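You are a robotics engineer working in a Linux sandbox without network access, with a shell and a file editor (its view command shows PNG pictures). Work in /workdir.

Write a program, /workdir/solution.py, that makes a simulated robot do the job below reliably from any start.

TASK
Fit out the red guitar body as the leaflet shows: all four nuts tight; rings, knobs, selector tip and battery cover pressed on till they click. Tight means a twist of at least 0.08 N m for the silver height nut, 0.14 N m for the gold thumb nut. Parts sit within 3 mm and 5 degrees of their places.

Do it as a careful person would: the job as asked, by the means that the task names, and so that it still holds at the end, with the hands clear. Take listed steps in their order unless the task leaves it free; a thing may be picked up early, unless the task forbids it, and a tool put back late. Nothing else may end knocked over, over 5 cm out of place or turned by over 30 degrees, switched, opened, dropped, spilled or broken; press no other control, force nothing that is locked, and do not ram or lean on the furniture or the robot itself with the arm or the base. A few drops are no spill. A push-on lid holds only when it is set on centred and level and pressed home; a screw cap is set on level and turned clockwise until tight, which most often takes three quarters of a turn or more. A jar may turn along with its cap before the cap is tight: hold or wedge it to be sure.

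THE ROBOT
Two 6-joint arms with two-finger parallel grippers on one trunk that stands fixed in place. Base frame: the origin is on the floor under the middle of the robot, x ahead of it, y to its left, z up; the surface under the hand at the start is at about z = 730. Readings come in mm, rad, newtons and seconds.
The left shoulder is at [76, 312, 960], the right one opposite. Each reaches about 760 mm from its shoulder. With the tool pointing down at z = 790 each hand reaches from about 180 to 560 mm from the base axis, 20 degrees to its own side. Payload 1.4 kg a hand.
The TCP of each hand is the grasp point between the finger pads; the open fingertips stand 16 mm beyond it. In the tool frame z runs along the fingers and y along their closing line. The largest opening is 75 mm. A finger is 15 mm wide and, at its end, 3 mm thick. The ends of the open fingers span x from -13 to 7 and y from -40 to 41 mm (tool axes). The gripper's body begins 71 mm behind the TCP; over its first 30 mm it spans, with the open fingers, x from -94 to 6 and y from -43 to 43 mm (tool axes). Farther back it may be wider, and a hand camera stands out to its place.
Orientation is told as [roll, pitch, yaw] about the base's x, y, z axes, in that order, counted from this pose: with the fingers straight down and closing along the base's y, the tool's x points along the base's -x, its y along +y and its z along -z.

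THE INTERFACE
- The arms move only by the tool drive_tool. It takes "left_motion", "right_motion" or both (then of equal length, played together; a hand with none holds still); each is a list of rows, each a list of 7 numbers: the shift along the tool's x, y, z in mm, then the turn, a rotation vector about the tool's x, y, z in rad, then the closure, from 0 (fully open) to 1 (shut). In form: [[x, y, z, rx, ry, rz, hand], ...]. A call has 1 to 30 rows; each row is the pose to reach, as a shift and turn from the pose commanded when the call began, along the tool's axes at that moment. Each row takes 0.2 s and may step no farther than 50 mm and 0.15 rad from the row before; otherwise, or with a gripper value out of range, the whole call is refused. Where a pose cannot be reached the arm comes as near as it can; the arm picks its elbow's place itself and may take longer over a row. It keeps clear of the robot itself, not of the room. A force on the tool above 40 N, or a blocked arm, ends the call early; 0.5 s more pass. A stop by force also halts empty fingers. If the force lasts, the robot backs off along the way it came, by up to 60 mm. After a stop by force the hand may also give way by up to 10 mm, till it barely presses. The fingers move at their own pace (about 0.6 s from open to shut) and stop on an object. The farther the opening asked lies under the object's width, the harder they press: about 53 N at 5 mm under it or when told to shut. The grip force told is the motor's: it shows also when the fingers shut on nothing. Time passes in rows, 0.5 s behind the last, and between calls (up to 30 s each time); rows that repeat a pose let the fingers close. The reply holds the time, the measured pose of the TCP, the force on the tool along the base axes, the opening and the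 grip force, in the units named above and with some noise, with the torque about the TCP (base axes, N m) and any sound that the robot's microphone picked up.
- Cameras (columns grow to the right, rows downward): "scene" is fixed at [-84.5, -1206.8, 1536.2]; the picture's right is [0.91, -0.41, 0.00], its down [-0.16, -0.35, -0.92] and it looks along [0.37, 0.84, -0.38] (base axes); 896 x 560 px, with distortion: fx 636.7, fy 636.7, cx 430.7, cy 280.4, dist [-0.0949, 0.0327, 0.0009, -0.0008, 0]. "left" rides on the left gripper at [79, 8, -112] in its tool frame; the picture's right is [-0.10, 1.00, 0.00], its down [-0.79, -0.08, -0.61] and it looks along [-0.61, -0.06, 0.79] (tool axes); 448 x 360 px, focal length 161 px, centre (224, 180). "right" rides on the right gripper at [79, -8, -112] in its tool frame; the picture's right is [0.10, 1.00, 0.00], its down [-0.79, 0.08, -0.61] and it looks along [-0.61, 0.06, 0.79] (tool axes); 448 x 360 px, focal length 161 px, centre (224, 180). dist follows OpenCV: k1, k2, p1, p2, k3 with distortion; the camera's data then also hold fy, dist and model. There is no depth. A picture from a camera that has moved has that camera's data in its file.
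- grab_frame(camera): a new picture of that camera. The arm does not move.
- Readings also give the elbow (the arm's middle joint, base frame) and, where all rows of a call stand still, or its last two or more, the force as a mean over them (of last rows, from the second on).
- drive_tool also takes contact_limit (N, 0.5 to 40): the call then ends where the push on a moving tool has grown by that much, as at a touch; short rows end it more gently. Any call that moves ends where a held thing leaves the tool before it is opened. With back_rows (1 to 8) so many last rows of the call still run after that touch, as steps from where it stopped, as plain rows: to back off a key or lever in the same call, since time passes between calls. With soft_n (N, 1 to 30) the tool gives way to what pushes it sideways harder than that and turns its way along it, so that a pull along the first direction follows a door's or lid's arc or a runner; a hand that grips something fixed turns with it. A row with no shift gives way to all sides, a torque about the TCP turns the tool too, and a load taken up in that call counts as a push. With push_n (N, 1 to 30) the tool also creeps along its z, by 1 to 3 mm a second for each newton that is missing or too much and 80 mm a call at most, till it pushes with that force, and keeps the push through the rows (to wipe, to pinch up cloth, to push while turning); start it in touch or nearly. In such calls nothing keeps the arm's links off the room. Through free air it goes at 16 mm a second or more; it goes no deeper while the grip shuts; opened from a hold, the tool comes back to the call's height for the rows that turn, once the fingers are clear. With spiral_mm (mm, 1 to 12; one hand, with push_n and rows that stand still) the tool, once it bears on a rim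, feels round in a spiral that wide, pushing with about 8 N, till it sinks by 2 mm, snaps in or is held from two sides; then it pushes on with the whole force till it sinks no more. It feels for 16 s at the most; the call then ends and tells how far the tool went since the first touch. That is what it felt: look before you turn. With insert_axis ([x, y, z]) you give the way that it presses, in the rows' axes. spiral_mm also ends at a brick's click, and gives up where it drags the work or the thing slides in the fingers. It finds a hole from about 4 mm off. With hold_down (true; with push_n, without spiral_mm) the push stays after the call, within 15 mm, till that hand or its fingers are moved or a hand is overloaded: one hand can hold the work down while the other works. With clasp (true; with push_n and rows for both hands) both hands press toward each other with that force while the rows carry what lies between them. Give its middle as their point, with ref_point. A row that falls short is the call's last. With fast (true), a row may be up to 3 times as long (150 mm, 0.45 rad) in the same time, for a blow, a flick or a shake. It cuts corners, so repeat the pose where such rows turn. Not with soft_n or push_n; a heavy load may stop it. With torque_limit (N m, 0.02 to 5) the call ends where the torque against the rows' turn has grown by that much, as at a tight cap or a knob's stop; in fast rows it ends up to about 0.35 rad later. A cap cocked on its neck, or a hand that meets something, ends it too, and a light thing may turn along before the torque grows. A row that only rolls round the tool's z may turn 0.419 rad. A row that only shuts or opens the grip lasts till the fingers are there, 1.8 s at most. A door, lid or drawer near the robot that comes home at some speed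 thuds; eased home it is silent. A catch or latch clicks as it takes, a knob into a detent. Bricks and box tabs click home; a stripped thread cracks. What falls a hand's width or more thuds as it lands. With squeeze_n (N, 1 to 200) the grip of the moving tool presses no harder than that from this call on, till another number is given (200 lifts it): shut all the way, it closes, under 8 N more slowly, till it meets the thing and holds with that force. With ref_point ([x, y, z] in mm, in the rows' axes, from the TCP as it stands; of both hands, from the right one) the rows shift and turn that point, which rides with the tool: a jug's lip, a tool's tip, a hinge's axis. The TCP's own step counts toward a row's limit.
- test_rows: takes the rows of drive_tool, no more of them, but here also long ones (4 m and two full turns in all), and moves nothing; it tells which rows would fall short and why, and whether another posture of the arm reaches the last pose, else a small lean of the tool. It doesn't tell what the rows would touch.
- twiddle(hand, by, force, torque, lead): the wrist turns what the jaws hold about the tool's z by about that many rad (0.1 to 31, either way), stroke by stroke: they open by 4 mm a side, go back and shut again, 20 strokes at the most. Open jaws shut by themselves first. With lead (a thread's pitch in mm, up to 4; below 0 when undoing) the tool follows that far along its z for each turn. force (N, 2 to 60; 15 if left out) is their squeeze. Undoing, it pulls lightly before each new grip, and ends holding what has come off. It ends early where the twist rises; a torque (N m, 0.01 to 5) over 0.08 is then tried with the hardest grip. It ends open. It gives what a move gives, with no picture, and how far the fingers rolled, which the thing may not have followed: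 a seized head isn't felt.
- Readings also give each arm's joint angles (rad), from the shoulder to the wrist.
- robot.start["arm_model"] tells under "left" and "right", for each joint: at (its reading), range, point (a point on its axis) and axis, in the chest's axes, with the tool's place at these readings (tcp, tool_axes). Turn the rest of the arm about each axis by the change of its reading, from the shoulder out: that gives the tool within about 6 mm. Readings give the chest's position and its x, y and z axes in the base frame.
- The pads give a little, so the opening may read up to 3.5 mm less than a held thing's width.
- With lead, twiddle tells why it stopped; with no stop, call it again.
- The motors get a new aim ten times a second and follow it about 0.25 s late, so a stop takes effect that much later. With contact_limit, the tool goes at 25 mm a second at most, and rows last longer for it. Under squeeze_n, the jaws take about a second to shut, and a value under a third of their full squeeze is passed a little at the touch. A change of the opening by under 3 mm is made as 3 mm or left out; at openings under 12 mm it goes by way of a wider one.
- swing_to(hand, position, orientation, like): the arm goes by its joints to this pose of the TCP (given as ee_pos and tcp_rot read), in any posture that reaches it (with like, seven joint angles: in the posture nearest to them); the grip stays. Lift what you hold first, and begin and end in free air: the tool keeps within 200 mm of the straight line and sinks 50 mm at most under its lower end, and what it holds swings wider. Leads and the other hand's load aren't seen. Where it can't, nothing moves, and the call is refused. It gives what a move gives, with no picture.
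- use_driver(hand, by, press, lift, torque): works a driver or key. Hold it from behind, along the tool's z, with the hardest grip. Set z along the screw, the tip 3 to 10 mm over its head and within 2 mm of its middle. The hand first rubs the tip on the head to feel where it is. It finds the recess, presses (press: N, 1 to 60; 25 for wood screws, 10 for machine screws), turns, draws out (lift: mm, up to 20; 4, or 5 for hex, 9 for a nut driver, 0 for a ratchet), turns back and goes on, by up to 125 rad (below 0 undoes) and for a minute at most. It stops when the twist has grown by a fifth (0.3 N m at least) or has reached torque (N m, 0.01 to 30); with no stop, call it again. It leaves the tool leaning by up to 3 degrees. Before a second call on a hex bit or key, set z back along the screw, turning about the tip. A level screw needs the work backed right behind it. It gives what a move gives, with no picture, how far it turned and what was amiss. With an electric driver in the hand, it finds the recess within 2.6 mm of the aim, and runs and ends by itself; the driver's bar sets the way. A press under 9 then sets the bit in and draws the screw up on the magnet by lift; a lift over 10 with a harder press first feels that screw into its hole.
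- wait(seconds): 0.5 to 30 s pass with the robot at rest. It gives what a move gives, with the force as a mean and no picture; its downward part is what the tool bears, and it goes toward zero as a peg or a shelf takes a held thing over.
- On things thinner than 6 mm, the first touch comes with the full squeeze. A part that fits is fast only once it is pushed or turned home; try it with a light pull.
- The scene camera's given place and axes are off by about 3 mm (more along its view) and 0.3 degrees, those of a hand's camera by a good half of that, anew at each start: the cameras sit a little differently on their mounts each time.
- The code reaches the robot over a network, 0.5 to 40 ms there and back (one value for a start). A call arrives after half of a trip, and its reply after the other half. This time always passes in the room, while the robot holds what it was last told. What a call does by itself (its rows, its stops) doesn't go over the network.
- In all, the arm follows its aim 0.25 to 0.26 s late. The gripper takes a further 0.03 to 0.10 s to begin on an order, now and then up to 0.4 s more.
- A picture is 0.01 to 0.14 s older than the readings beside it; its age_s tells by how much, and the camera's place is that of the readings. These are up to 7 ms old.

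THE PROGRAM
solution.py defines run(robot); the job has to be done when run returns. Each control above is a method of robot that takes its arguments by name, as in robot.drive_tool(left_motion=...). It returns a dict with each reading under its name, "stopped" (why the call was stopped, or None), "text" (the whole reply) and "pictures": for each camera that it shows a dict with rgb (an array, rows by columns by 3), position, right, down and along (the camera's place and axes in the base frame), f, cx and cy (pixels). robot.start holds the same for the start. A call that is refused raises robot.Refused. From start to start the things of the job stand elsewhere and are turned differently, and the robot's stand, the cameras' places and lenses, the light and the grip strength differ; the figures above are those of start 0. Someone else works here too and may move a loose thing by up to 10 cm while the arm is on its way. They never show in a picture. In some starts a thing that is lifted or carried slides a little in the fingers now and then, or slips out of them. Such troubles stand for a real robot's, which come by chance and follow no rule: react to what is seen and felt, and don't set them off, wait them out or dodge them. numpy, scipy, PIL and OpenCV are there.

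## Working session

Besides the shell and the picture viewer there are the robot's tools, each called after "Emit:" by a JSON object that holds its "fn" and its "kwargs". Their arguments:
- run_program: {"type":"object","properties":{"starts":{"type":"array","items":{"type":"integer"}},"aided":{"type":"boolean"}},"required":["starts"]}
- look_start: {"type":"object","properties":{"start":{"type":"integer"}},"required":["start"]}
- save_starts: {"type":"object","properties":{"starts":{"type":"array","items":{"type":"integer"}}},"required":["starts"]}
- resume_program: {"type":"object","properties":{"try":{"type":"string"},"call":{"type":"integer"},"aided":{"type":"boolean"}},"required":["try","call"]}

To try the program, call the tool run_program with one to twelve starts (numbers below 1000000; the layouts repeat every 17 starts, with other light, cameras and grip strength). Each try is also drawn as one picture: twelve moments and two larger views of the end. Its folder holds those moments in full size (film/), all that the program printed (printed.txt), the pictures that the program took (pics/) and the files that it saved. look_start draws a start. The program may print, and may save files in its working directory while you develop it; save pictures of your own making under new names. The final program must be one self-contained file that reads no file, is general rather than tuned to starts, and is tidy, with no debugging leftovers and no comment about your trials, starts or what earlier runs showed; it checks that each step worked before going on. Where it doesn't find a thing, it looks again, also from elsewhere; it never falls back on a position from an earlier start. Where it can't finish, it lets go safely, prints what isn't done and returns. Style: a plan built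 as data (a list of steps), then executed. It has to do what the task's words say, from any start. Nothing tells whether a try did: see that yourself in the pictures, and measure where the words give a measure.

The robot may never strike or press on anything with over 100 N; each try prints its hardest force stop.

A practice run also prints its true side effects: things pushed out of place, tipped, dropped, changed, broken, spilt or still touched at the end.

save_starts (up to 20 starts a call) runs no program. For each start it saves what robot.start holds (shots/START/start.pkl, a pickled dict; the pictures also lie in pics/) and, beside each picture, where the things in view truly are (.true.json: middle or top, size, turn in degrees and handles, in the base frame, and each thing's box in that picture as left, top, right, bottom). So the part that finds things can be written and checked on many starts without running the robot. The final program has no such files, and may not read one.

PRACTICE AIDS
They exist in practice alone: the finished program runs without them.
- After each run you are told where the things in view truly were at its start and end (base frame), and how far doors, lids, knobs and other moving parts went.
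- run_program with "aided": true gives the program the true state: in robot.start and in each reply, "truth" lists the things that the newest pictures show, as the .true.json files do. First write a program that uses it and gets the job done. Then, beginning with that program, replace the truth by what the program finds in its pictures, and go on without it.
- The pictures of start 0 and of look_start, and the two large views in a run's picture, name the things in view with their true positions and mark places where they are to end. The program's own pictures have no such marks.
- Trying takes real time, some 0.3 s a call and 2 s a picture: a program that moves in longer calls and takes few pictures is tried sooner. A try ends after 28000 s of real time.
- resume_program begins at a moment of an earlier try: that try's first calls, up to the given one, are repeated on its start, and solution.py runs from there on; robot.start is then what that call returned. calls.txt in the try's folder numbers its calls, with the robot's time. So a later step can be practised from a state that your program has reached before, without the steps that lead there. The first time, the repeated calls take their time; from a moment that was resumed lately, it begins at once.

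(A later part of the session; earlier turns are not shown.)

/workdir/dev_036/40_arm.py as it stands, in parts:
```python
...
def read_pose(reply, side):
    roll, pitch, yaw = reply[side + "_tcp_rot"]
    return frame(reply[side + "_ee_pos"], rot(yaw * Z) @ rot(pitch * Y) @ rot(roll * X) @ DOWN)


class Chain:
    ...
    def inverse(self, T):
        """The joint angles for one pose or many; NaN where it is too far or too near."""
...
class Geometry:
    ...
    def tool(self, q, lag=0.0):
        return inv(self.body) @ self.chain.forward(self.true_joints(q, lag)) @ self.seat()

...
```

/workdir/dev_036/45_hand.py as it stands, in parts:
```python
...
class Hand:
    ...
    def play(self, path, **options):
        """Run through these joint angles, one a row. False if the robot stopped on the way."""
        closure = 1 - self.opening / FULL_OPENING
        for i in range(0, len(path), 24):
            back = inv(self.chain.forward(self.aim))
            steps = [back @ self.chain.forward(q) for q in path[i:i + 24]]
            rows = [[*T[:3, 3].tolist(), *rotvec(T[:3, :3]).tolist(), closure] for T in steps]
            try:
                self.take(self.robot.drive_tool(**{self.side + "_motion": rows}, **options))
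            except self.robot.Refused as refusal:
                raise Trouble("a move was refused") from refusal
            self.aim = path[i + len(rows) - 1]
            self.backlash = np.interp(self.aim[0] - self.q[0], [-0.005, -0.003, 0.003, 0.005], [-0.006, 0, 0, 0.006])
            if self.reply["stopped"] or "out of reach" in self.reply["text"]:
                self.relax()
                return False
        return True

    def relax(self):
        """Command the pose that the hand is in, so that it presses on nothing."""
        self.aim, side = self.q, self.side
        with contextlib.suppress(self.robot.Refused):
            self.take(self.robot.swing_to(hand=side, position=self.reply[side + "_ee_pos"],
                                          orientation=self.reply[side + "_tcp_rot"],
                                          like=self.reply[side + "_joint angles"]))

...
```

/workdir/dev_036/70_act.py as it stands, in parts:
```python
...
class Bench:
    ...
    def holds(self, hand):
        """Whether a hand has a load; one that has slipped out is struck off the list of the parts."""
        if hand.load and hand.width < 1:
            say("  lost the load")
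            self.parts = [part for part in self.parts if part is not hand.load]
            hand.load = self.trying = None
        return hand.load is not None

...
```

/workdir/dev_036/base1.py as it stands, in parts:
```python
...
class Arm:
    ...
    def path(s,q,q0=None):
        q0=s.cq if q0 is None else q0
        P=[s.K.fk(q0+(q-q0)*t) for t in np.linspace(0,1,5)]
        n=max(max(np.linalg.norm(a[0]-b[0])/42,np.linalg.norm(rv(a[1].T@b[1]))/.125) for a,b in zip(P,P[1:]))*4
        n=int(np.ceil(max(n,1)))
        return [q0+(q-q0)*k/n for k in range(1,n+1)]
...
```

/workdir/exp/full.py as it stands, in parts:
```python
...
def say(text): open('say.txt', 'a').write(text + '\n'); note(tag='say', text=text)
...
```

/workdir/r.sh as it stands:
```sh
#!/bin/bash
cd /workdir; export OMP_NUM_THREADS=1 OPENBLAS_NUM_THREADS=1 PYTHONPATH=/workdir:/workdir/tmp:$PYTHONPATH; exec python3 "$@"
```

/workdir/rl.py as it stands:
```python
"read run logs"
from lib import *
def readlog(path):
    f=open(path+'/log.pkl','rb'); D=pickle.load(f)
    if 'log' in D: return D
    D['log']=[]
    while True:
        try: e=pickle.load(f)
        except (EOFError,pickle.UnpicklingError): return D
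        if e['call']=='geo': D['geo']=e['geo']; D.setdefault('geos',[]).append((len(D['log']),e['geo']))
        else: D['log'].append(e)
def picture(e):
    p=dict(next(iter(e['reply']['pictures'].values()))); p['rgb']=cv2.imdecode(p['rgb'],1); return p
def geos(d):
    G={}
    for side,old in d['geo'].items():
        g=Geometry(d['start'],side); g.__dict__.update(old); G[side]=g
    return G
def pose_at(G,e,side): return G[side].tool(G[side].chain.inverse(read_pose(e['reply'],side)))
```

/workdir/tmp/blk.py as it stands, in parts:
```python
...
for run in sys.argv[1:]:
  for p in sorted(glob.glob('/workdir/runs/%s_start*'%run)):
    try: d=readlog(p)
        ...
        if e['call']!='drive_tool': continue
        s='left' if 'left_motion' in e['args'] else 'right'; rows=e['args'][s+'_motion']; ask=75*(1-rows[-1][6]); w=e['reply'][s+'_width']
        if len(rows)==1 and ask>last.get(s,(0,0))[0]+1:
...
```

```bash
cd /workdir; cat > tmp/slips.py <<'EOF'
"slips.py RUN...: where loads slipped out and where they were next seen"
from rl import *
import glob,os
for run in sys.argv[1:]:
  for f in sorted(glob.glob('/workdir/runs/%s_*/say.txt'%run)):
    if 'lost the load' not in open(f).read(): continue
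    name=os.path.basename(os.path.dirname(f)); d=readlog('/workdir/runs/'+name); G=geos(d); step=''; held=0; last=None; wait=False; calls=[]
    for at,e in enumerate(d['log']):
        if e.get('tag')=='say':
            t=e['text']
            if not t.startswith(' '): step=t[:16]
            if t.strip().startswith('width'): t0=calls[-1][1]; p0=calls[-1][2]; n0=len(calls)
            if 'lost the load' in t:
                c=[c for c in calls[n0:] if c[3]<1][0]
                print(name,step,'| taken at',p0.round(),'lost after %d calls %.0f s at'%(calls.index(c)-n0+1,c[1]-t0),c[2].round(),(c[4] or '')[:40]); wait=True
            elif wait and t.strip().startswith('seen'): print('      next',t.strip()[:90]); wait=False
        if e['call'] in ('drive_tool','swing_to') and 'reply' in e:
            r=e['reply']; s=e['args'].get('hand') or ('left' if 'left_motion' in e['args'] else 'right'); g=G[s]; g.__dict__.update(next((x for x in d['geos'] if x[0]>at),d['geos'][-1])[1][s])
            calls.append((e['n'],r['t'],tuple(),r[s+'_width'],r['stopped'])); 
            calls[-1]=type('C',(tuple,),{'__eq__':lambda a,b:a is b})((e['n'],r['t'],g.tool(g.chain.inverse(read_pose(r,s)))[:3,3],r[s+'_width'],r['stopped']))
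EOF
./r.sh tmp/slips.py 031 032 034 035 036 2>&1 | cut -c1-200
```

```text
031_start144 tailpiece t 2900 | taken at [-201. -128.  -17.] lost after 1 calls 2 s at [-202. -127.   20.] stopped in row 6 (left hand): the held t
      next seen [1.06] [0.85] [-203.3 -126.   -29.5] T0 err [-0.7  0.1  0.5] trueT 0
031_start149 thumb nut t 1391 | taken at [-440. -190.  -31.] lost after 1 calls 2 s at [-440. -190.    5.] stopped in row 7 (left hand): the held t
      next seen [0.83] [0.85] [-436.7 -199.8  -42. ] T0 err [-1.1  0.3  0. ] trueT 0
031_start150 black pickup t 2 | taken at [-381.  -76.   -2.] lost after 2 calls 6 s at [50. -8. 57.] stopped in row 18 (left hand): the held 
      next seen [1.25] [0.7] [50.3 -9.6 13. ] T0 err [-0.  -1.5  0. ] trueT 0
031_start150 battery t 2671 c | taken at [-282. -131.   -8.] lost after 1 calls 2 s at [-282. -131.   29.] stopped in row 6 (left hand): the held t
      next seen [1.14] [0.81] [-279.7 -136.3  -27.5] T0 err [-0.  -0.2  0.5] trueT 0
031_start151 black pickup t 2 | taken at [   1. -151.   -4.] lost after 2 calls 4 s at [   9. -130.   88.] stopped in row 6 (right hand): the held 
      next seen [1.68] [0.91] [ -11.6 -151.2  -23. ] T0 err [ 1.  -0.1  0. ] trueT 0
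032_start153 battery t 2299 c | taken at [  21. -154.  -13.] lost after 1 calls 3 s at [  20. -154.   26.] stopped in row 7 (left hand): the held t
      next seen [1.18] [0.78] [  22.  -149.   -27.5] T0 err [0.7 0.1 0.5] trueT 0
032_start165 silver pickup t  | taken at [-405.  -10.   -3.] lost after 1 calls 2 s at [-405.   -9.   35.] stopped in row 7 (left hand): the held t
      next seen [1.0] [0.57] [-404.4   -6.7  -23. ] T0 err [ 0.2 -0.6  0. ] trueT 0
034_start170 black pickup t 2 | taken at [-353. -183.   -3.] lost after 2 calls 4 s at [-300. -118.   92.] stopped in row 5 (left hand): the held t
      next seen [1.81] [0.93] [-357.2 -161.6  -23. ] T0 err [-0.5 -0.5  0. ] trueT 0
034_start173 battery t 2578 c | taken at [   4. -154.  -10.] lost after 1 calls 2 s at [   4. -153.   27.] stopped in row 6 (left hand): the held t
      next seen [1.13] [0.72] [   2.8 -149.   -27.5] T0 err [0.5 0.1 0.5] trueT 0
034_start175 thumb nut t 1719 | taken at [-363. -208.  -27.] lost after 2 calls 5 s at [-351. -204.   78.] stopped in row 6 (left hand): the held t
      next seen [0.41] [0.68] [-436.  -155.4  -37.6] T90 err [-0.3 -1.3  0.4] trueT 90
034_start175 ring t 2459 call | taken at [-296.  159.  -18.] lost after 2 calls 6 s at [-336. -100.   27.] stopped in row 12 (left hand): the held 
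      next seen [1.56] [0.88] [-432.9   88.6  -35.6] T16 err [-1.2 -0.3 -0.6] trueT 17
034_start185 ring t 2655 call | taken at [-346.  -93.  -17.] lost after 2 calls 5 s at [-310.  -58.   86.] stopped in row 6 (left hand): the held t
      next seen [1.47] [0.78] [-335.7  -75.5  -32. ] T0 err [-0.  -0.4  0. ] trueT 0
034_start186 bridge t 1029 ca | taken at [-227.   83.  -16.] lost after 2 calls 4 s at [-122.   32.   80.] stopped in row 6 (left hand): the held t
      next seen [0.91] [0.72] [-171.2   74.5  -31. ] T0 err [0.4 1.6 0. ] trueT 0
035_start196 silver pickup t  | taken at [-312.  -25.   -4.] lost after 1 calls 2 s at [-312.  -24.   35.] stopped in row 7 (left hand): the held t
      next seen [1.11] [0.66] [-306.4  -31.1  -23. ] T0 err [ 0.3 -0.   0. ] trueT 0
035_start198 black pickup t 2 | taken at [-322. -107.  -12.] lost after 1 calls 2 s at [-321. -106.   27.] stopped in row 7 (left hand): the held t
      next seen [1.57] [0.93] [-325.7 -107.4  -23. ] T0 err [-0.  -0.3  0. ] trueT 0
035_start202 battery t 2636 c | taken at [ 227. -118.  -15.] lost after 1 calls 2 s at [ 227. -117.   20.] stopped in row 5 (right hand): the held 
      next seen [1.08] [0.76] [ 224.6 -114.   -27.5] T0 err [0.2 0.1 0.5] trueT 0
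036_start205 silver pickup t  | taken at [-303.  -36.   -2.] lost after 1 calls 2 s at [-302.  -34.   34.] stopped in row 6 (left hand): the held t
      next seen [0.92] [0.64] [-302.5  -37.4  -23. ] T0 err [-0.8 -1.3  0. ] trueT 0
036_start207 tailpiece t 1000 | taken at [-190. -184.  -18.] lost after 1 calls 2 s at [-190. -184.   15.] stopped in row 5 (left hand): the held t
      next seen [1.12] [0.74] [-190.2 -184.9  -29.5] T0 err [-0.5  0.2  0.5] trueT 0
036_start207 battery t 2486 c | taken at [215.  99. -17.] lost after 1 calls 2 s at [216.  99.  18.] stopped in row 7 (right hand): the held 
      next seen [1.2] [0.82] [222.1  97.8 -27.5] T0 err [-0.2 -0.1  0.5] trueT 0
036_start213 control plate t  | taken at [299. 147. -15.] lost after 2 calls 4 s at [272. 135.  96.] stopped in row 6 (right hand): the held 
      next seen [0.26] [0.62] [270.3 207.4 -33.3] T69 err [-2.1  0.5 -0.3] trueT 68
```

```bash
cd /workdir; cat dev/55_plan.py; cat tmp/ld.py 2>/dev/null || cat ld.py
```

```text
# ---------------------------------------------------------------- planning grasps

PEGS = [(-180, 9), (-145, -121), (3, -98), (89, -115), (171, 102), (35, 100), (-122, 131)]
STANDS = [(247, -45, 16, 0), (322, -50, 8, 0)]  # x, y, radius, top
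STOPS = [(330, 0), (350, 120), (350, -120), (400, 230), (400, -230), (430, 340), (430, -340)]  # in the base frame
NEAREST = 295.0  # nothing is set down nearer to the robot than this
EASY_REACH = 560.0  # so far from a shoulder, a part can be taken however it is turned
MOVE_COST = 5.0
HOPELESS = 18.0  # a grasp that costs more is not tried
LEAST_ROOM = 4.5  # how far each finger has to stand off a part before it closes
GRAZE = 1.5  # how far a grasp may eat into the margins if there is no better one
NUT_ROOM = 6.0  # how far each finger stands off a nut between strokes


class Ground:
    """The height of whatever the hand must keep off, as a map, and the tool poses that have failed."""

    CELL, CORNER, SIZE = 1.5, np.array([-690.0, -480.0]), (920, 560)

    def __init__(self, parts, failed=()):
        self.failed = failed
        self.map = np.full(self.SIZE[::-1], TABLE_Z - BODY_Z, np.float32)
        self.add(BOARD, BOARD_Z - BODY_Z)
        self.add(OUTLINE, 0)
        for body in (body for hollow in HOLLOWS for body in hollow.solids):
            self.add(body.corners[:, :2], body.corners[:, 2].min(), np.minimum)
        self.add_parts(part for part in parts if part.fitted)
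        self.bearing = cv2.erode(self.map, np.ones((3, 3), np.uint8))
        self.add_parts(part for part in parts if not part.fitted)
        for a, b in zip(OUTLINE, np.roll(OUTLINE, -1, 0)):
            self.add(np.vstack([circle(2.5, *a, 8), circle(2.5, *b, 8)]), 0)
        for body in POSTS.solids:
            self.add(body.corners[:, :2], body.corners[:, 2].max())
        for x, y, r, top in [(x, y, 7.5, -13) for x, y in PEGS] + STANDS:
            self.add(circle(r, x, y), top)
        for y in range(LEAFLET_Y - 10, 300, 5):
            self.add(rectangle(2 * LEAFLET_X, 200, 0, y + 100), (y - LEAFLET_Y) * LEAFLET_SLOPE)
        self.maps = np.array([cv2.dilate(self.map, cv2.getStructuringElement(cv2.MORPH_ELLIPSE, (n, n))) + margin
                              for n, margin in ((5, 1.5), (3, 0.8), (13, 4.0), (7, 0.8))])

    def cells(self, xy):
        return np.clip(((xy - self.CORNER) / self.CELL).round(), 0, np.subtract(self.SIZE, 1)).astype(np.int32)

    def add(self, points, top, merge=np.maximum):
        cells = cv2.convexHull(self.cells(points))[:, 0]
        (i, j), (k, m) = cells.min(0), cells.max(0) + 1
        window = self.map[j:m, i:k]
        inside = cv2.fillPoly(np.zeros(window.shape, np.uint8), [cells - [i, j]], 1) > 0
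        window[inside] = merge(window[inside], top)

    def add_parts(self, parts):
        for part in parts:
            for body in part.kind.shape.solids:
                points = apply(part.pose, body.corners)
                self.add(points[:, :2], points[:, 2].max())

    def height(self, xy):
        cells = self.cells(xy)
        return self.map[cells[..., 1], cells[..., 0]]

    def floor(self, xy):
        """The height that surely bears a thing at these places."""
        cells = self.cells(xy)
        return self.bearing[cells[..., 1], cells[..., 0]]

    def clearance(self, geometry, poses, width):
        """How far each pose of a hand that is open so wide stays above everything, with scant and ample margins."""
        points = hand_at(width, geometry.mount[1, 3]) @ poses[:, :3, :3].transpose(0, 2, 1) + poses[:, None, :3, 3]
        i, j = self.cells(points[..., :2]).transpose(2, 0, 1)
        return np.array([(points[..., 2] - self.maps[HAND_TIP + ample, j, i]).min(1) for ample in (0, 2)])

    def opening(self, geometry, tool, width):
        """The widest useful opening round a part for which there is room."""
        widths = np.minimum(width + 2 * np.linspace(LEAST_ROOM, 9, 4), FULL_OPENING)
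        above = np.minimum(self.clearance(geometry, np.array([tool] * len(widths)), widths)[0], 0)
        return widths[np.minimum.accumulate(above) >= max(above[0] - 0.3, -3 * GRAZE)].max(initial=widths[0])

    def ways(self, points, shoulders):
        """For each cell, how far a thing with these points about its middle has to be slid to get to a shoulder."""
        n = int(np.abs(points[:, :2]).max() / self.CELL) + 1
        outline = cv2.convexHull((points[:, :2] / self.CELL + n).round().astype(np.int32))
        stencil = cv2.fillPoly(np.zeros((2 * n + 1,) * 2, np.uint8), [outline], 1)
        free = cv2.dilate(self.map, cv2.erode(stencil, None)) < points[:, 2].min() + 2
        xy = np.stack(np.meshgrid(*map(np.arange, self.SIZE)), -1) * self.CELL + self.CORNER
        way = np.minimum(np.min([np.linalg.norm(xy - shoulder[:2], axis=2) for shoulder in shoulders], 0), EASY_REACH)
        reached = way < EASY_REACH
        for _ in range(600):
            way += self.CELL * ~reached
            reached |= cv2.dilate((reached & free).view(np.uint8), None) > 0
        return way

    def rests(self, kind, body, ups):
        """Poses with one of these axes up in which a part could stand on the board, in the clear and in reach."""
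        room = cv2.distanceTransform((self.map == BOARD_Z - BODY_Z).astype(np.uint8), cv2.DIST_L2, 3) * self.CELL
        grid = np.stack(np.meshgrid(*[np.arange(0, n, 4) for n in self.SIZE]), -1)
        xy = grid.reshape(-1, 2) * self.CELL + self.CORNER
        ahead = apply(body, at_height(xy, 0))[:, :2]
        worth = np.where(ahead[:, 0] > NEAREST, 4 * np.minimum(room[::4, ::4].ravel(), kind.radius + 30), -np.inf)
        for i in {(worth - np.linalg.norm(ahead - anchor, axis=1)).argmax() for anchor in STOPS}:
            for up in ups:
                for yaw in np.arange(0, 2 / kind.turns, 1 / 8) * np.pi if up[2] else np.arange(8) * np.pi / 4:
                    pose = resting(kind, rot(yaw * Z) @ turn_onto(up, Z), np.r_[xy[i], BOARD_Z - BODY_Z])
                    cells = self.cells(apply(pose, kind.shape.edges[:, :3])[:, :2])
                    if room[cells[:, 1], cells[:, 0]].min() > 6:
                        yield pose


def pose_costs(hand, ground, poses, width, drop=0.0, graze=GRAZE, spare=0.06, room=LEAST_ROOM, cant_limit=0.6):
    """What speaks against each tool pose (inf if it can't be taken), and how much higher it has to stay."""
    shape, T = poses.shape[:-2], poses.reshape(-1, 4, 4)
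    width = np.broadcast_to(width, shape).ravel()
    cost, lift = np.full(len(T), np.inf), np.zeros(len(T))
    cant, tilt = np.abs(T[:, 2, 1]), np.arccos(np.clip(-T[:, 2, 2], -1, 1))
    i = np.flatnonzero((cant < cant_limit) & (tilt < 1.25))
    q = np.array([hand.geometry.rough_joints(frame(z * Z) @ T[i]) for z in (0, 30)])
    slack = hand.chain.room(q).min(0)
    i, elbow, slack = i[slack > spare], q[0, slack > spare, 2], slack[slack > spare]
    openings = (width[i], np.minimum(width[i] + 2 * room, FULL_OPENING))
    scant, ample = np.min([ground.clearance(hand.geometry, T[i], w) for w in openings], 0)
    lift[i] = np.clip(-scant, 0, drop)
    short = np.maximum(-scant - drop, 0)
    total = 0.06 / np.minimum(slack, 0.3) + 1.5 * tilt[i] ** 2 + 6 * cant[i] ** 2 + 0.3 * lift[i] + 1.5 * short
    total += 5 * np.maximum(short - GRAZE, 0)
    total += 0.3 / (elbow - 0.3) ** 2  # a straight arm is hard to steer finely
    total += 0.3 / (1 + np.maximum(scant, 0)) + 0.4 * np.clip(-ample - lift[i], 0, 4)
    for F in ground.failed:
        turned = (1 - np.abs(T[i, :3, 1] @ F[:3, 1])) / 0.1 + (1 - T[i, :3, 2] @ F[:3, 2]) / 0.03
        total += 4 * np.exp(-((T[i, :3, 3] - F[:3, 3]) ** 2).sum(1) / 20 ** 2 - turned)
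    cost[i] = np.where(short <= graze, total, np.inf)
    return cost.reshape(shape), lift.reshape(shape)


def squared(kind, pose):
    """The same pose, but a round part is spun so that its y lies level."""
    if not kind.round or abs(pose[2, 2]) > 0.9999:
        return pose
    y = unit(cross(Z, pose[:3, 2]))
    return frame(pose[:3, 3], np.c_[cross(y, pose[:3, 2]), y, pose[:3, 2]])


def grasp_costs(hands, ground, kind, pose, **limits):
    """The cost of each hand's each grasp of a part at this pose, and the tool's pose for it."""
    g = kind.grasps
    T = (squared(kind, pose) @ kind.alike)[:, None] @ g.poses
    cost = np.array([pose_costs(hand, ground, T, g.width, **limits)[0] for hand in hands])
    return cost.min(1), T[cost.argmin(1), np.arange(len(g.cost))]


@dataclass
class Move:
    """One pick and place: the hand, the tool's pose at the part, the width of the hold, and where the part goes."""
    hand: "Hand"
    tool: np.ndarray
    width: float
    target: np.ndarray
    final: bool


def plan_move(hands, ground, part, step, goal, taker=None, move_cost=MOVE_COST):
    """The first move of the cheapest way to bring a part to its goal, with stops on the board if need be."""
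    kind, g = part.kind, part.kind.grasps
    take, tools = grasp_costs(hands, ground, kind, part.pose, graze=2 * GRAZE)
    take = np.where(take < HOPELESS, take + g.cost, np.inf) + [[0 if taker in (None, hand) else 2] for hand in hands]
    leaning = np.arccos(np.clip(np.abs(g.poses[:, 2, 2]) if kind.two_sided else -g.poses[:, 2, 2], -1, 1))
    there = np.minimum(grasp_costs(hands, ground, kind, goal, drop=step.drop, graze=0.2)[0],
                       grasp_costs(hands, ground, kind, goal, drop=step.drop, graze=2 * GRAZE, spare=0.02)[0] + 8)
    onward = np.where(g.final, 1.5 * there + g.cost + (18 if step.clicks else 9) * leaning ** 2, np.inf)
    if not np.isfinite(onward.min()):
        raise Trouble(f"the place of the {kind.name} is out of reach")
    ways = [(take + onward + (0 if part.upright else np.inf), None)]
    stops = []
    if np.isfinite(take.min()) and ways[0][0].min() > move_cost + 3:
        for pose in ground.rests(kind, hands[0].geometry.body, kind.rests):
            cost = grasp_costs(hands, ground, kind, pose)[0]
            aslant = np.min([cost[:, like] + 0.4 * abs(slant) for slant, like in kind.toppled.items()], 0)
            stops.append((pose, cost + g.cost, aslant if pose[2, 2] > 0.9 else cost + 3))
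        between = np.full_like(onward, np.inf)
        for _ in range(4 if stops else 0):
            totals = np.array([put + (again + (np.minimum(onward, between) if pose[2, 2] > 0.9 else between)).min()
                               for pose, again, put in stops]) + move_cost
            between = totals.min(0)
            ways.append((take + between, totals.argmin(0)))
    cost, which = min(ways, key=lambda way: way[0].min())
    say(f"    plan {cost.min():.1f} take {take.min():.1f} onward {onward.min():.1f} stops {len(stops)}")
    if not np.isfinite(cost.min()):
        return None
    h, j = np.unravel_index(cost.argmin(), cost.shape)
    return Move(hands[h], tools[h, j], g.width[j], goal if which is None else stops[which[h, j]][0], which is None)


def plan_stroke(hands, ground, nut):
    """The hand, the tool's first pose and the angle of the best stroke that turns a nut clockwise."""
    g, best = nut.kind.grasps, (np.inf, None)
    tools = (nut.seat @ nut.kind.alike[:ROUND])[::-1, None] @ g.poses
    for hand in hands:
        worst = cost = pose_costs(hand, ground, tools, g.width, graze=0.2, spare=0.08, room=NUT_ROOM)[0]
        for steps in range(1, ROUND // 2 + 1):
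            worst = np.maximum(worst, np.roll(cost, -steps, 0))
            total = worst + 1.5 * g.cost + 12 / steps
            if total.min() < best[0]:
                tool = tools[np.unravel_index(total.argmin(), total.shape)]
                best = (total.min(), (hand, tool, 2 * np.pi * steps / ROUND))
    return best[1]


def top_of(part, side=np.zeros(3)):
    """A point on a part's top face, as near to its middle (shifted to this side) as may be."""
    points, normals = apply(part.pose, part.kind.skin), unit(part.kind.facing) @ part.pose[2, :3]
    points = points[normals > normals.max() - 0.1]
    points = points[part.kind.shape.gap(apply(inv(part.pose), points + 6 * Z)) > 3]
    far = np.linalg.norm((points - part.place - side)[:, :2], axis=1)
    first = points[(far - 0.5 * points[:, 2]).argmin()]
    return points[np.linalg.norm(points - first, axis=1) < 6].mean(0)


def plan_touch(hands, ground, point, shift=np.zeros(3)):
    """The cost, the hand and the tool's pose with which shut fingers best touch a point and follow it by a shift."""
    best, tips = (np.inf, None, None), np.array([[-7.5, 0, 16], [0, 0, 16], [7, 0, 16]])
    way = np.array([frame(shift * share + Z) for share in np.linspace(0, 1, 5 if shift.any() else 1)])

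    def costs(hand, tools, graze):
        cost, _ = pose_costs(hand, ground, way[:, None] @ tools, 0.0, graze=graze, spare=0.01, room=0, cant_limit=0.9)
        return cost.max(0)

    for hand in hands:
        tools = frame(R=DOWN)[None]
        for size, n in ((2.0, 3000), (0.25, 400), (0.1, 300), (0.04, 200)):
            tools = tools[np.arange(n) % len(tools)]
            turns = RANDOM.normal(size=(n, 3)) * size * (np.arange(n) >= 10)[:, None]
            R = Rotation.from_rotvec(turns).as_matrix() @ tools[:, :3, :3]
            tip = tips[(R[:, 2] @ tips.T + [0.5, 0, 0.5]).argmin(1)]
            tools[:, :3, :3], tools[:, :3, 3] = R, point - (R @ tip[..., None])[..., 0]
            tools = tools[np.argsort(costs(hand, tools, 40))[:10]]
        cost = costs(hand, tools, 2 * GRAZE)
        best = min(best, (cost.min(), hand, tools[cost.argmin()]), key=lambda entry: entry[0])
    return best


def plan_slide(hands, ground, part):
    """The shift, the hand and the tool's pose with which to slide a part that can't be taken where it lies; or None."""
    skin, heights = apply(part.pose, part.kind.skin), cv2.erode(ground.map, np.ones((3, 3), np.uint8))
    way_left = ground.ways(skin - part.place * [1, 1, 0], [hand.shoulder for hand in hands])
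    options, best = [], (np.inf, None)
    for length, heading in itertools.product((6, 11, 20, 40, 70, 150), np.arange(12) * np.pi / 6):
        shift = length * rot(heading * Z) @ X
        swept, end = skin + np.linspace(0, 1, 12)[1:, None, None] * shift, part.place + shift
        brink = min((end[:2] - TABLE.min(0)).min(), (TABLE.max(0) - end[:2]).min())
        if brink > 12 and (heights[tuple(ground.cells(swept[..., :2]).T[::-1])].T < swept[..., 2] + 2).all():
            take = (grasp_costs(hands, ground, part.kind, frame(shift) @ part.pose)[0] + part.kind.grasps.cost).min()
            slide_on = 10 + way_left[tuple(ground.cells(end[:2])[::-1])] / 15
            options.append((min(take, slide_on) + length / 60 + 40 / brink, shift))
    for cost, shift in sorted(options, key=lambda option: option[0]):
        for side in (0 * X, part.kind.radius * unit(shift)):
            if cost < best[0]:
                effort, hand, tool = plan_touch(hands, ground, top_of(part, side), shift)
                best = min(best, (cost + effort + 2 * side.any(), (shift, hand, tool)), key=lambda entry: entry[0])
    return best[1]
"ld.py RUN:call .. : picture with the old (red) and the new (green) hold"
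from rl import *
ims=[]
for a in sys.argv[1:]:
    run,n=a.split(':'); n=int(n); d=readlog('/workdir/runs/'+run); pic=None
    for e in d['log']:
        if e['call']=='grab_frame': pic=e
        if e.get('tag')=='load' and pic['n']==n: break
    kind=next(k for k in KINDS if k.name==e['kind']); v=View(picture(pic),e['view'])
    side=pic['args']['camera']; G=geos(d)[side]; tool=e['view']@inv(G.mount); hold=inv(tool)@e['pose']
    old=frame(hold[:3,3]-e['twist'][:3],rot(-e['twist'][3:])@hold[:3,:3])
    im=cv2.resize(v.rgb[...,::-1],None,fx=5,fy=5,interpolation=cv2.INTER_CUBIC); r=max(22,kind.radius*1.5)
    ims.append(cut(im,v,e['pose'][:3,3],r,5,330))
    ims.append(cut(draw(v,kind.shape,tool@old,im.copy(),5,(0,0,255)),v,e['pose'][:3,3],r,5,330))
    ims.append(cut(draw(v,kind.shape,e['pose'],im.copy(),5),v,e['pose'][:3,3],r,5,330))
    print(a,[ (t['name'],t['centre'],t.get('tilt')) for t in pic['reply']['truth'] if e['kind'].split()[-1] in t['name'] and t['centre'][2]>770])
montage(ims,3,'tmp/a.png')
```

```bash
cd /workdir; cat dev/25_kinds.py; cat dev/80_job.py; cat dev/head.txt
```

```text
# ---------------------------------------------------------------- the parts and the ways to hold them

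FULL_OPENING = 75.0
ROUND = 24  # so many turns about its axis stand for all those of a round part
PAD = np.array([[7, 16], [-7, 16], [-22, -10], [7, -10]], float)  # a finger's inner face (x, z)
OVER = frame(R=rot(np.pi * Y))  # turns a part upside down
LEANS = 48  # steps of the fingers' direction about the closing line
SIGHTS = unit(np.array([rot(2.4 * i * Z) @ [np.sqrt(1 - z * z), 0, z] for i, z in enumerate(np.linspace(-1, 1, 200))]))


def hand_points():
    """Points on the hand, how each moves with the opening and with the camera's side, and which are the fingertips'."""
    finger = [(x, y, 16, 1) for x in (-7.5, -2.5, 2.5, 7) for y in (0, 2.5)]
    finger += [(x, y, z, 1) for back, outer, z in ((-10.5, 3.4, 11), (-13.5, 4, 6), (-17, 4.6, 0), (-22, 5.2, -7))
               for x in (back, 7) for y in (0, outer)]
    finger += [(x, y, z, 0) for back, outer, z in ((-36, 10, -21), (-50, 15, -35), (-92, 20, -50), (-92, 25, -64))
               for x, y in ((back, 0), (back, outer / 2), (back / 2, outer * 0.7), (8, 0), (8, outer))]
    finger += [(8, y, z, 0) for outer, z in ((7.5, -14), (12.5, -28), (17.5, -42)) for y in (0, outer)]
    points = [(x, side * y, z, side / 2, 0, tip) for x, y, z, tip in finger for side in (-1, 1)]
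    body = [(x, -66) for x in (-94, -70, -45, -20, 8)] + [(-94, -101), (8, -101)]
    points += [(x, y, z, 0, 0, 0) for x, z in body for y in np.linspace(-44, 44, 6)]
    rim = [(x, -66) for x in (-82, -57, -32, -11, -2)] + [(8, -78), (8, -90)]
    points += [(x, y, z, 0, 0, 0) for x, z in rim for y in (-44, 44)]
    points += [(8, y, -66, 0, 0, 0) for y in (-35, -18, 18, 35)]
    camera = ((58, -108), (72, -98), (88, -104), (100, -120))
    points += [(x, y, z, 0, 1, 0) for x, z in camera for y in (-15, 0, 15)]
    points += [(-44 + x, y, z, 0, 0, 0) for z in (-150, -230) for x, y in circle(36, n=6)]
    points = np.array(points, float)
    return points[:, :3], points[:, 3:4] * Y, points[:, 4:5] * Y, points[:, 5].astype(int)


HAND, HAND_OPENS, HAND_CAMERA, HAND_TIP = hand_points()


def hand_at(width, camera_y=0.0):
    return HAND + HAND_CAMERA * camera_y + HAND_OPENS * np.asarray(width, float)[..., None, None]


@dataclass(eq=False)
class Pinch:
    """Two opposite sides of a part: the middle between them, the closing line, the width,
    and half of the line along which the pads should touch."""
    centre: tuple
    axis: np.ndarray
    width: float
    line: np.ndarray
    cost: float = 0.0
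    final: bool = True  # whether the part can be fitted in this hold


@dataclass(eq=False)
class Kind:
    name: str
    shape: Shape
    pinches: list
    turns: int = 2  # how many turns about its z leave it the same
    two_sided: bool = False  # the same upside down
    topple: float = 0.0  # the slant (rad) from which it is sure to fall upright
    lies: tuple = (Z,)  # which of its axes may point up where it is found
    rests: tuple = (Z,)  # and which when it is set down
    count: int = 1
    gold: float = None  # the height over which it is gold, if its colour tells how it lies
    gilt: tuple = (0, 1)  # the least and the most of its surface that may look golden
    plain: bool = False  # it has a top that no picture shows

    def __post_init__(self):
        self.corners = self.shape.corners()
        self.skin, self.facing = self.shape.skin(300)
        self.area = np.maximum(self.facing @ unit(np.ones(3)), 0).sum()
        self.round = self.turns == ROUND
        self.radius = np.linalg.norm(self.corners[:, :2], axis=1).max()
        self.levers = np.linalg.norm(cross(self.corners[:, None], np.eye(3)), axis=2).max(0)
        self.girth = self.corners[:, :2].max(0).min()
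        self.bottom, self.top = self.corners[:, 2].min(), self.corners[:, 2].max()
        alike = [rot(2 * np.pi * i / self.turns * Z) for i in range(self.turns)]
        self.alike = np.array([frame(R=R) for R in alike + [R @ OVER[:3, :3] for R in alike if self.two_sided]])
        spins = np.linspace(0, 2 * np.pi / ROUND, 4, endpoint=False) if self.round else [0]
        self.placings = np.vstack([frame(R=rot(spin * Z)) @ self.alike for spin in spins])

    def edge_sights(self):
        """For each way to look at the part, which of its edge samples it does not hide itself."""
        e = self.shape.edges
        return np.array([~self.shape.blocks(e[:, :3] + 0.7 * (e[:, 6:9] + e[:, 9:12]), 170 * way) for way in SIGHTS])

    def edge_length(self):
        return np.mean([self.shape.seen_from(170 * way)[:, 13].sum() for way in SIGHTS[::10]])

    def nearest(self, pose, other):
        """Of the poses that leave the part lying as it does, the one nearest to the other."""
        best = min(pose @ self.alike, key=lambda T: apart(T, other))
        return frame(pose[:3, 3], turn_onto(other[:3, 2], best[:3, 2]) @ other[:3, :3]) if self.round else best

    def pad_spots(self, pinch, R):
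        """Where on the pads a pinch may lie, the best place for each height, with the length that they touch."""
        spots = np.array([[x, 0, z] for x in np.arange(-8, 14.0) for z in np.arange(0, 25.0)])
        across = cross(pinch.axis, unit(pinch.line))
        touch = np.linspace(-1, 1, 15)[:, None] * pinch.line + np.array([-2, 0, 2])[:, None, None] * across
        edges = np.roll(PAD, -1, 0) - PAD
        inward = unit(np.c_[-edges[:, 1], edges[:, 0]])
        on_pad = (touch @ R + spots[:, None, None])[..., ::2] @ inward.T - (PAD * inward).sum(1)
        lengths = np.clip(on_pad.min(-1) + 0.5, 0, 1).mean(-1) * 2 * np.linalg.norm(pinch.line)
        held = np.minimum(0.7 * lengths.min(1) + 0.3 * lengths.mean(1), 12) - 0.03 * np.abs(spots[:, 0] - 1)
        best = set()
        for up in self.lies:
            reversible = self.two_sided or self.round and not up[2]
            if abs(up @ pinch.axis) < 0.5 and abs(up @ R[:, 2]) > 0.3 and (reversible or up @ R[:, 2] < 0):
                levels = (spots @ (up @ R) / max(1, self.top / 5)).round()
                best |= {np.where(levels == level, held, 0).argmax() for level in np.unique(levels[held > 2.5])}
        return [(spots[i], held[i]) for i in sorted(best)]

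    def grasps(self):
        """The tool's poses in the part's frame, and for each its pinch, its lean and its cost."""
        poses, rows = [], []
        for (i, pinch), lean in itertools.product(enumerate(self.pinches), range(LEANS)):
            along = rot(2 * np.pi * lean / LEANS * pinch.axis) @ (-Z if abs(pinch.axis[2]) < 0.5 else X)
            R = np.c_[cross(pinch.axis, along), pinch.axis, along]
            for spot, held in self.pad_spots(pinch, R):
                T = frame(pinch.centre - R @ spot, R)
                if self.shape.gap(apply(T, hand_at(pinch.width + 2) + np.arange(-3, 3)[:, None, None] * Z)).min() > 0:
                    poses.append(T)
                    rows.append((i, lean, pinch.cost + 8 / held, pinch.width, pinch.final))
        pinch, lean, cost, width, final = np.array(rows).T
        return SimpleNamespace(poses=np.array(poses), pinch=pinch.astype(int), lean=lean.astype(int),
                               cost=cost, width=width, final=final > 0)

    def toppled(self):
        """For each slant, and each grasp of the part held so aslant, the like grasp of the upright part."""
        g, steps, found = self.grasps, round(self.topple * LEANS / (2 * np.pi)), {}
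        for step, j in itertools.product(range(-steps, steps + 1), range(len(g.cost))):
            R = rot(2 * np.pi * step / LEANS * g.poses[j, :3, 1])
            place = resting(self, R, self.bottom * Z) @ g.poses[j, :, 3]
            like = (g.pinch == g.pinch[j]) & (g.lean == (g.lean[j] + step) % LEANS)
            far = np.where(like, np.abs(g.poses[:, 2, 3] - place[2]), np.inf)
            found.setdefault(step, []).append(far.argmin() if like.any() else j)
        return found


def resting(kind, R, spot):
    """The pose in which a part that is turned so stands on a spot."""
    return frame(spot - (kind.corners @ R.T)[:, 2].min() * Z, R)


def either_way(*pinches):
    """These pinches, with the hand one way round and the other."""
    return [replace(pinch, axis=side * pinch.axis) for pinch in pinches for side in (-1, 1)]


def wall_pinches(centre, axis, width, reach):
    return either_way(*[Pinch(centre * axis + s * cross(Z, axis), axis, width, 4 * Z, 1, final=False)
                        for s in (-reach, 0, reach)])


SIDES = (Z, X, -X)
PICKUP_PINCHES = [Pinch((0, 0, 3), X, 38, 10 * Z), Pinch((0, 0, 0), Y, 70, 12 * Z, 3),
                  Pinch((0, 0, 0), Z, 26, 12 * X, 1, final=False)]
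TAILPIECE = Kind("tailpiece", bar_shape(18, 102, 6.5, 41, 3.8),
                 [Pinch((0, y, 0), X, 18, 6.5 * Z, abs(y) / 15, final=abs(y) < 30) for y in (0, -22, 22, -44, 44)]
                 + [Pinch((0, 0, 0), Z, 13, 9 * X, 1, final=False)], lies=SIDES + (-Z,), rests=SIDES)
HEIGHT_NUT = Kind("height nut", nut_shape(9.9, 4, 2.7),
                  [Pinch((0, 0, 0), Y, 20, 4 * Z), Pinch((0, 0, 0), Z, 8, 8 * X, 1, final=False)],
                  ROUND, True, 0.55, lies=(Z, X), rests=(Z, X), count=2, gilt=(0, 0.35))
BRIDGE = Kind("bridge", bar_shape(14, 92, 5, 37, 3.3),
              [Pinch((0, y, 0), X, 14, 5 * Z, abs(y) / 15, final=abs(y) < 30) for y in (0, -20, 20, -40, 40)]
              + [Pinch((0, 0, 0), Z, 10, 7 * X, 1, final=False)], lies=SIDES + (-Z,), rests=SIDES)
THUMB_NUT = Kind("thumb nut", nut_shape(10.4, 6, 3.3),
                 [Pinch((0, 0, 0), Y, 21, 6 * Z), Pinch((0, 0, 0), Z, 12, 8 * X, 1, final=False)],
                 ROUND, topple=0.55, lies=(Z, X, -Z), rests=(Z, X), count=2, gold=-np.inf, gilt=(0.2, 1), plain=True)
SILVER_PICKUP, BLACK_PICKUP = (Kind(colour + " pickup", pickup_shape(), PICKUP_PINCHES, topple=0.4,
                                    lies=SIDES + (-Z,), rests=SIDES) for colour in ("silver", "black"))
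RING = Kind("ring", ring_shape(),
            [Pinch((0, 0, 0), X, 52, 4 * Z), *wall_pinches(41, Y, 10, 9), *wall_pinches(22.9, X, 6.2, 24)], count=2)
BATTERY = Kind("battery", battery_shape(),
               either_way(Pinch((0, 0, 0), Y, 26, 8.5 * Z), Pinch((0, 0, 0), X, 48, 8.5 * Z, 1),
                          Pinch((0, 0, 0), Z, 17, 12 * Y, 1, final=False)),
               1, topple=0.4, lies=(Z, Y, -Y, -Z), rests=(Z, Y, -Y))
SELECTOR = Kind("selector", selector_shape(),
                [Pinch((0, 0, 0.4), Y, 15, 4.1 * Z), Pinch((0, 0, 12), Y, 3.6, 7 * Z, 2.5),
                 Pinch((0, 0, -4.4), Y, 32, 4 * Z, 3, final=False)], ROUND, lies=(Z, np.array([0.897, 0, 0.442])))
PLATE = Kind("control plate", plate_shape(),
             either_way(*[Pinch((x, 0, -0.3), Y, 30, 8 * X, abs(x) / 15, final=not x) for x in (0, -SHAFT_X, SHAFT_X)],
                        *[Pinch((x, 0, 9), rot(turn * Z) @ X, 5.4, 5 * Z, 2, final=False)
                          for x in (-SHAFT_X, SHAFT_X) for turn in np.arange(4) * np.pi / 4]),
             1, lies=(Z, np.array([0, 0.933, 0.359]), np.array([0, -0.933, 0.359])), topple=0.3)
COVER = Kind("battery cover", cover_shape(),
             [Pinch((0, 0, 4), Y, 11.2, 5 * Z), Pinch((0, 0, 4), X, 33, 5 * Z, 0.5)], topple=0.4)
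TIP = Kind("selector tip", tip_shape(), [Pinch((0, 0, -1.5), Y, 12, 7.5 * Z)], ROUND, topple=0.27,
           lies=(Z, X), rests=(Z, X))
KNOB = Kind("knob", knob_shape(), [Pinch((0, 0, -1), Y, 21, 7 * Z), Pinch((0, 0, 0), Z, 17, 8 * X, 1, final=False)],
            ROUND, topple=0.4, lies=(Z, X, -Z), rests=(Z, X), count=2, gold=8.3)
KINDS = [TAILPIECE, HEIGHT_NUT, BRIDGE, THUMB_NUT, SILVER_PICKUP, BLACK_PICKUP, RING, BATTERY, SELECTOR, PLATE,
         COVER, TIP, KNOB]


@dataclass(eq=False)
class Part:
    kind: Kind
    pose: np.ndarray
    seen_at: float = np.inf  # from how far its pose was found
    fitted: bool = False
    seat: np.ndarray = None  # where a fitted part would be without any play
    turned: float = 0.0  # how far a nut has been turned on its post
    twists: list = field(default_factory=list)  # what was read while it turned freely

    @property
    def place(self):
        return self.pose[:3, 3]

    @property
    def upright(self):
        return (abs(self.pose[2, 2]) if self.kind.two_sided else self.pose[2, 2]) > 0.9995


# ---------------------------------------------------------------- the job


@dataclass(eq=False)
class Step:
    """One part of the leaflet, and how it goes on."""
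    number: int  # of the leaflet's picture
    kind: Kind
    seat: tuple  # the part's middle when it is home
    entry: float  # how far over its seat, or its first thread, it meets the rim
    drop: float = 0.0  # how far over its seat it may be let go
    thread: float = 0.0  # how far it is screwed down
    twist: float = 0.0  # and with how many N m at least
    clicks: float = 0.0  # the most force (N) with which it is pressed till it clicks
    on: Kind = None  # the fitted part that it goes onto and is lined up with
    covers: str = None  # the pocket that it hides

    def goal(self, base=None):
        """Where the part goes in; on a base, it follows that one's play."""
        pose = frame(np.add(self.seat, self.thread * Z))
        return pose if base is None else base.pose @ inv(base.seat) @ pose


PLAN = [
    Step(2, HEIGHT_NUT, (BRIDGE_X, BRIDGE_Y, 6), 14.5, drop=2, thread=5, twist=0.08),
    Step(2, HEIGHT_NUT, (BRIDGE_X, -BRIDGE_Y, 6), 14.5, drop=2, thread=5, twist=0.08),
    Step(2, TAILPIECE, (TAIL_X, 0, 9), 22.5, drop=6),
    Step(3, BRIDGE, (BRIDGE_X, 0, 15), 11.5, drop=4),
    Step(3, THUMB_NUT, (TAIL_X, TAIL_Y, 22), 3.2, thread=6, twist=0.14),
    Step(3, THUMB_NUT, (TAIL_X, -TAIL_Y, 22), 3.2, thread=6, twist=0.14),
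    Step(4, SILVER_PICKUP, (PICKUP_X[0], 0, -1), 14, drop=6, covers="silver pickup"),
    Step(4, BLACK_PICKUP, (PICKUP_X[1], 0, -1), 14, drop=6, covers="black pickup"),
    Step(5, RING, (PICKUP_X[0], 0, 4), 11.6, clicks=32, on=SILVER_PICKUP),
    Step(5, RING, (PICKUP_X[1], 0, 4), 11.6, clicks=32, on=BLACK_PICKUP),
    Step(6, BATTERY, (*BATTERY_AT, -14), 22.5, drop=16),
    Step(6, SELECTOR, (*SELECTOR_AT, 5), 16, drop=5, covers="selector"),
    Step(6, PLATE, (*PLATE_AT, 2), 14.5, drop=5, covers="plate"),
    Step(7, COVER, (BATTERY_AT[0] + 0.3, BATTERY_AT[1] + 0.7, 5), 4, clicks=26, covers="battery"),
    Step(7, TIP, (*SELECTOR_AT, 23.5), 11.5, clicks=26, on=SELECTOR),
    Step(7, KNOB, (PLATE_AT[0] + SHAFT_X, PLATE_AT[1], 15), 12, clicks=32, on=PLATE),
    Step(7, KNOB, (PLATE_AT[0] - SHAFT_X, PLATE_AT[1], 15), 12, clicks=32, on=PLATE),
]
TRIES = 8


def do_step(bench, step):
    """Carry one step out, with new tries after troubles."""
    part = None
    for tries_left in reversed(range(TRIES)):
        try:
            if part not in bench.parts or not part.fitted:
                part = bench.place(step)
            bench.make_sure(part, step)
            if step.thread:
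                bench.tighten(part, step)
            bench.loosen(0.5, 1.0)
            return
        except Trouble as trouble:
            say(f"  TROUBLE {trouble} | {last_stop()}")
            with contextlib.suppress(Trouble):
                bench.recover()
            if not tries_left:
                raise Trouble(f"at step {step.number} of the leaflet, {trouble}") from trouble


def run(robot):
    bench, left = Bench(robot), list(PLAN)
    try:
        bench.start_up()
        say(known_parts(bench))
        while left:
            do_step(bench, left[0])
            del left[0]
    except Trouble as trouble:
        print(f"Stopped: {trouble}.")
    for hand in sorted(bench.hands, key=lambda hand: hand is not bench.busy):
        with contextlib.suppress(Trouble):
            hand.travel(PARKED)
    print("Not done: " + ", ".join(step.kind.name for step in left) if left else "The guitar is fitted out.")
"""Fit out the red guitar body as the leaflet shows.

PLAN lists the leaflet's parts in their order; run() carries it out step by step. Everything is found in the
pictures of the hand cameras: a small net names the parts, and models of their edges give their poses. The same
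fits teach each arm where it truly is. A part is taken (and set down between holds if it lies awkwardly), felt
into its place, screwed tight or pressed till it clicks, and checked before the next one is begun.
"""
```

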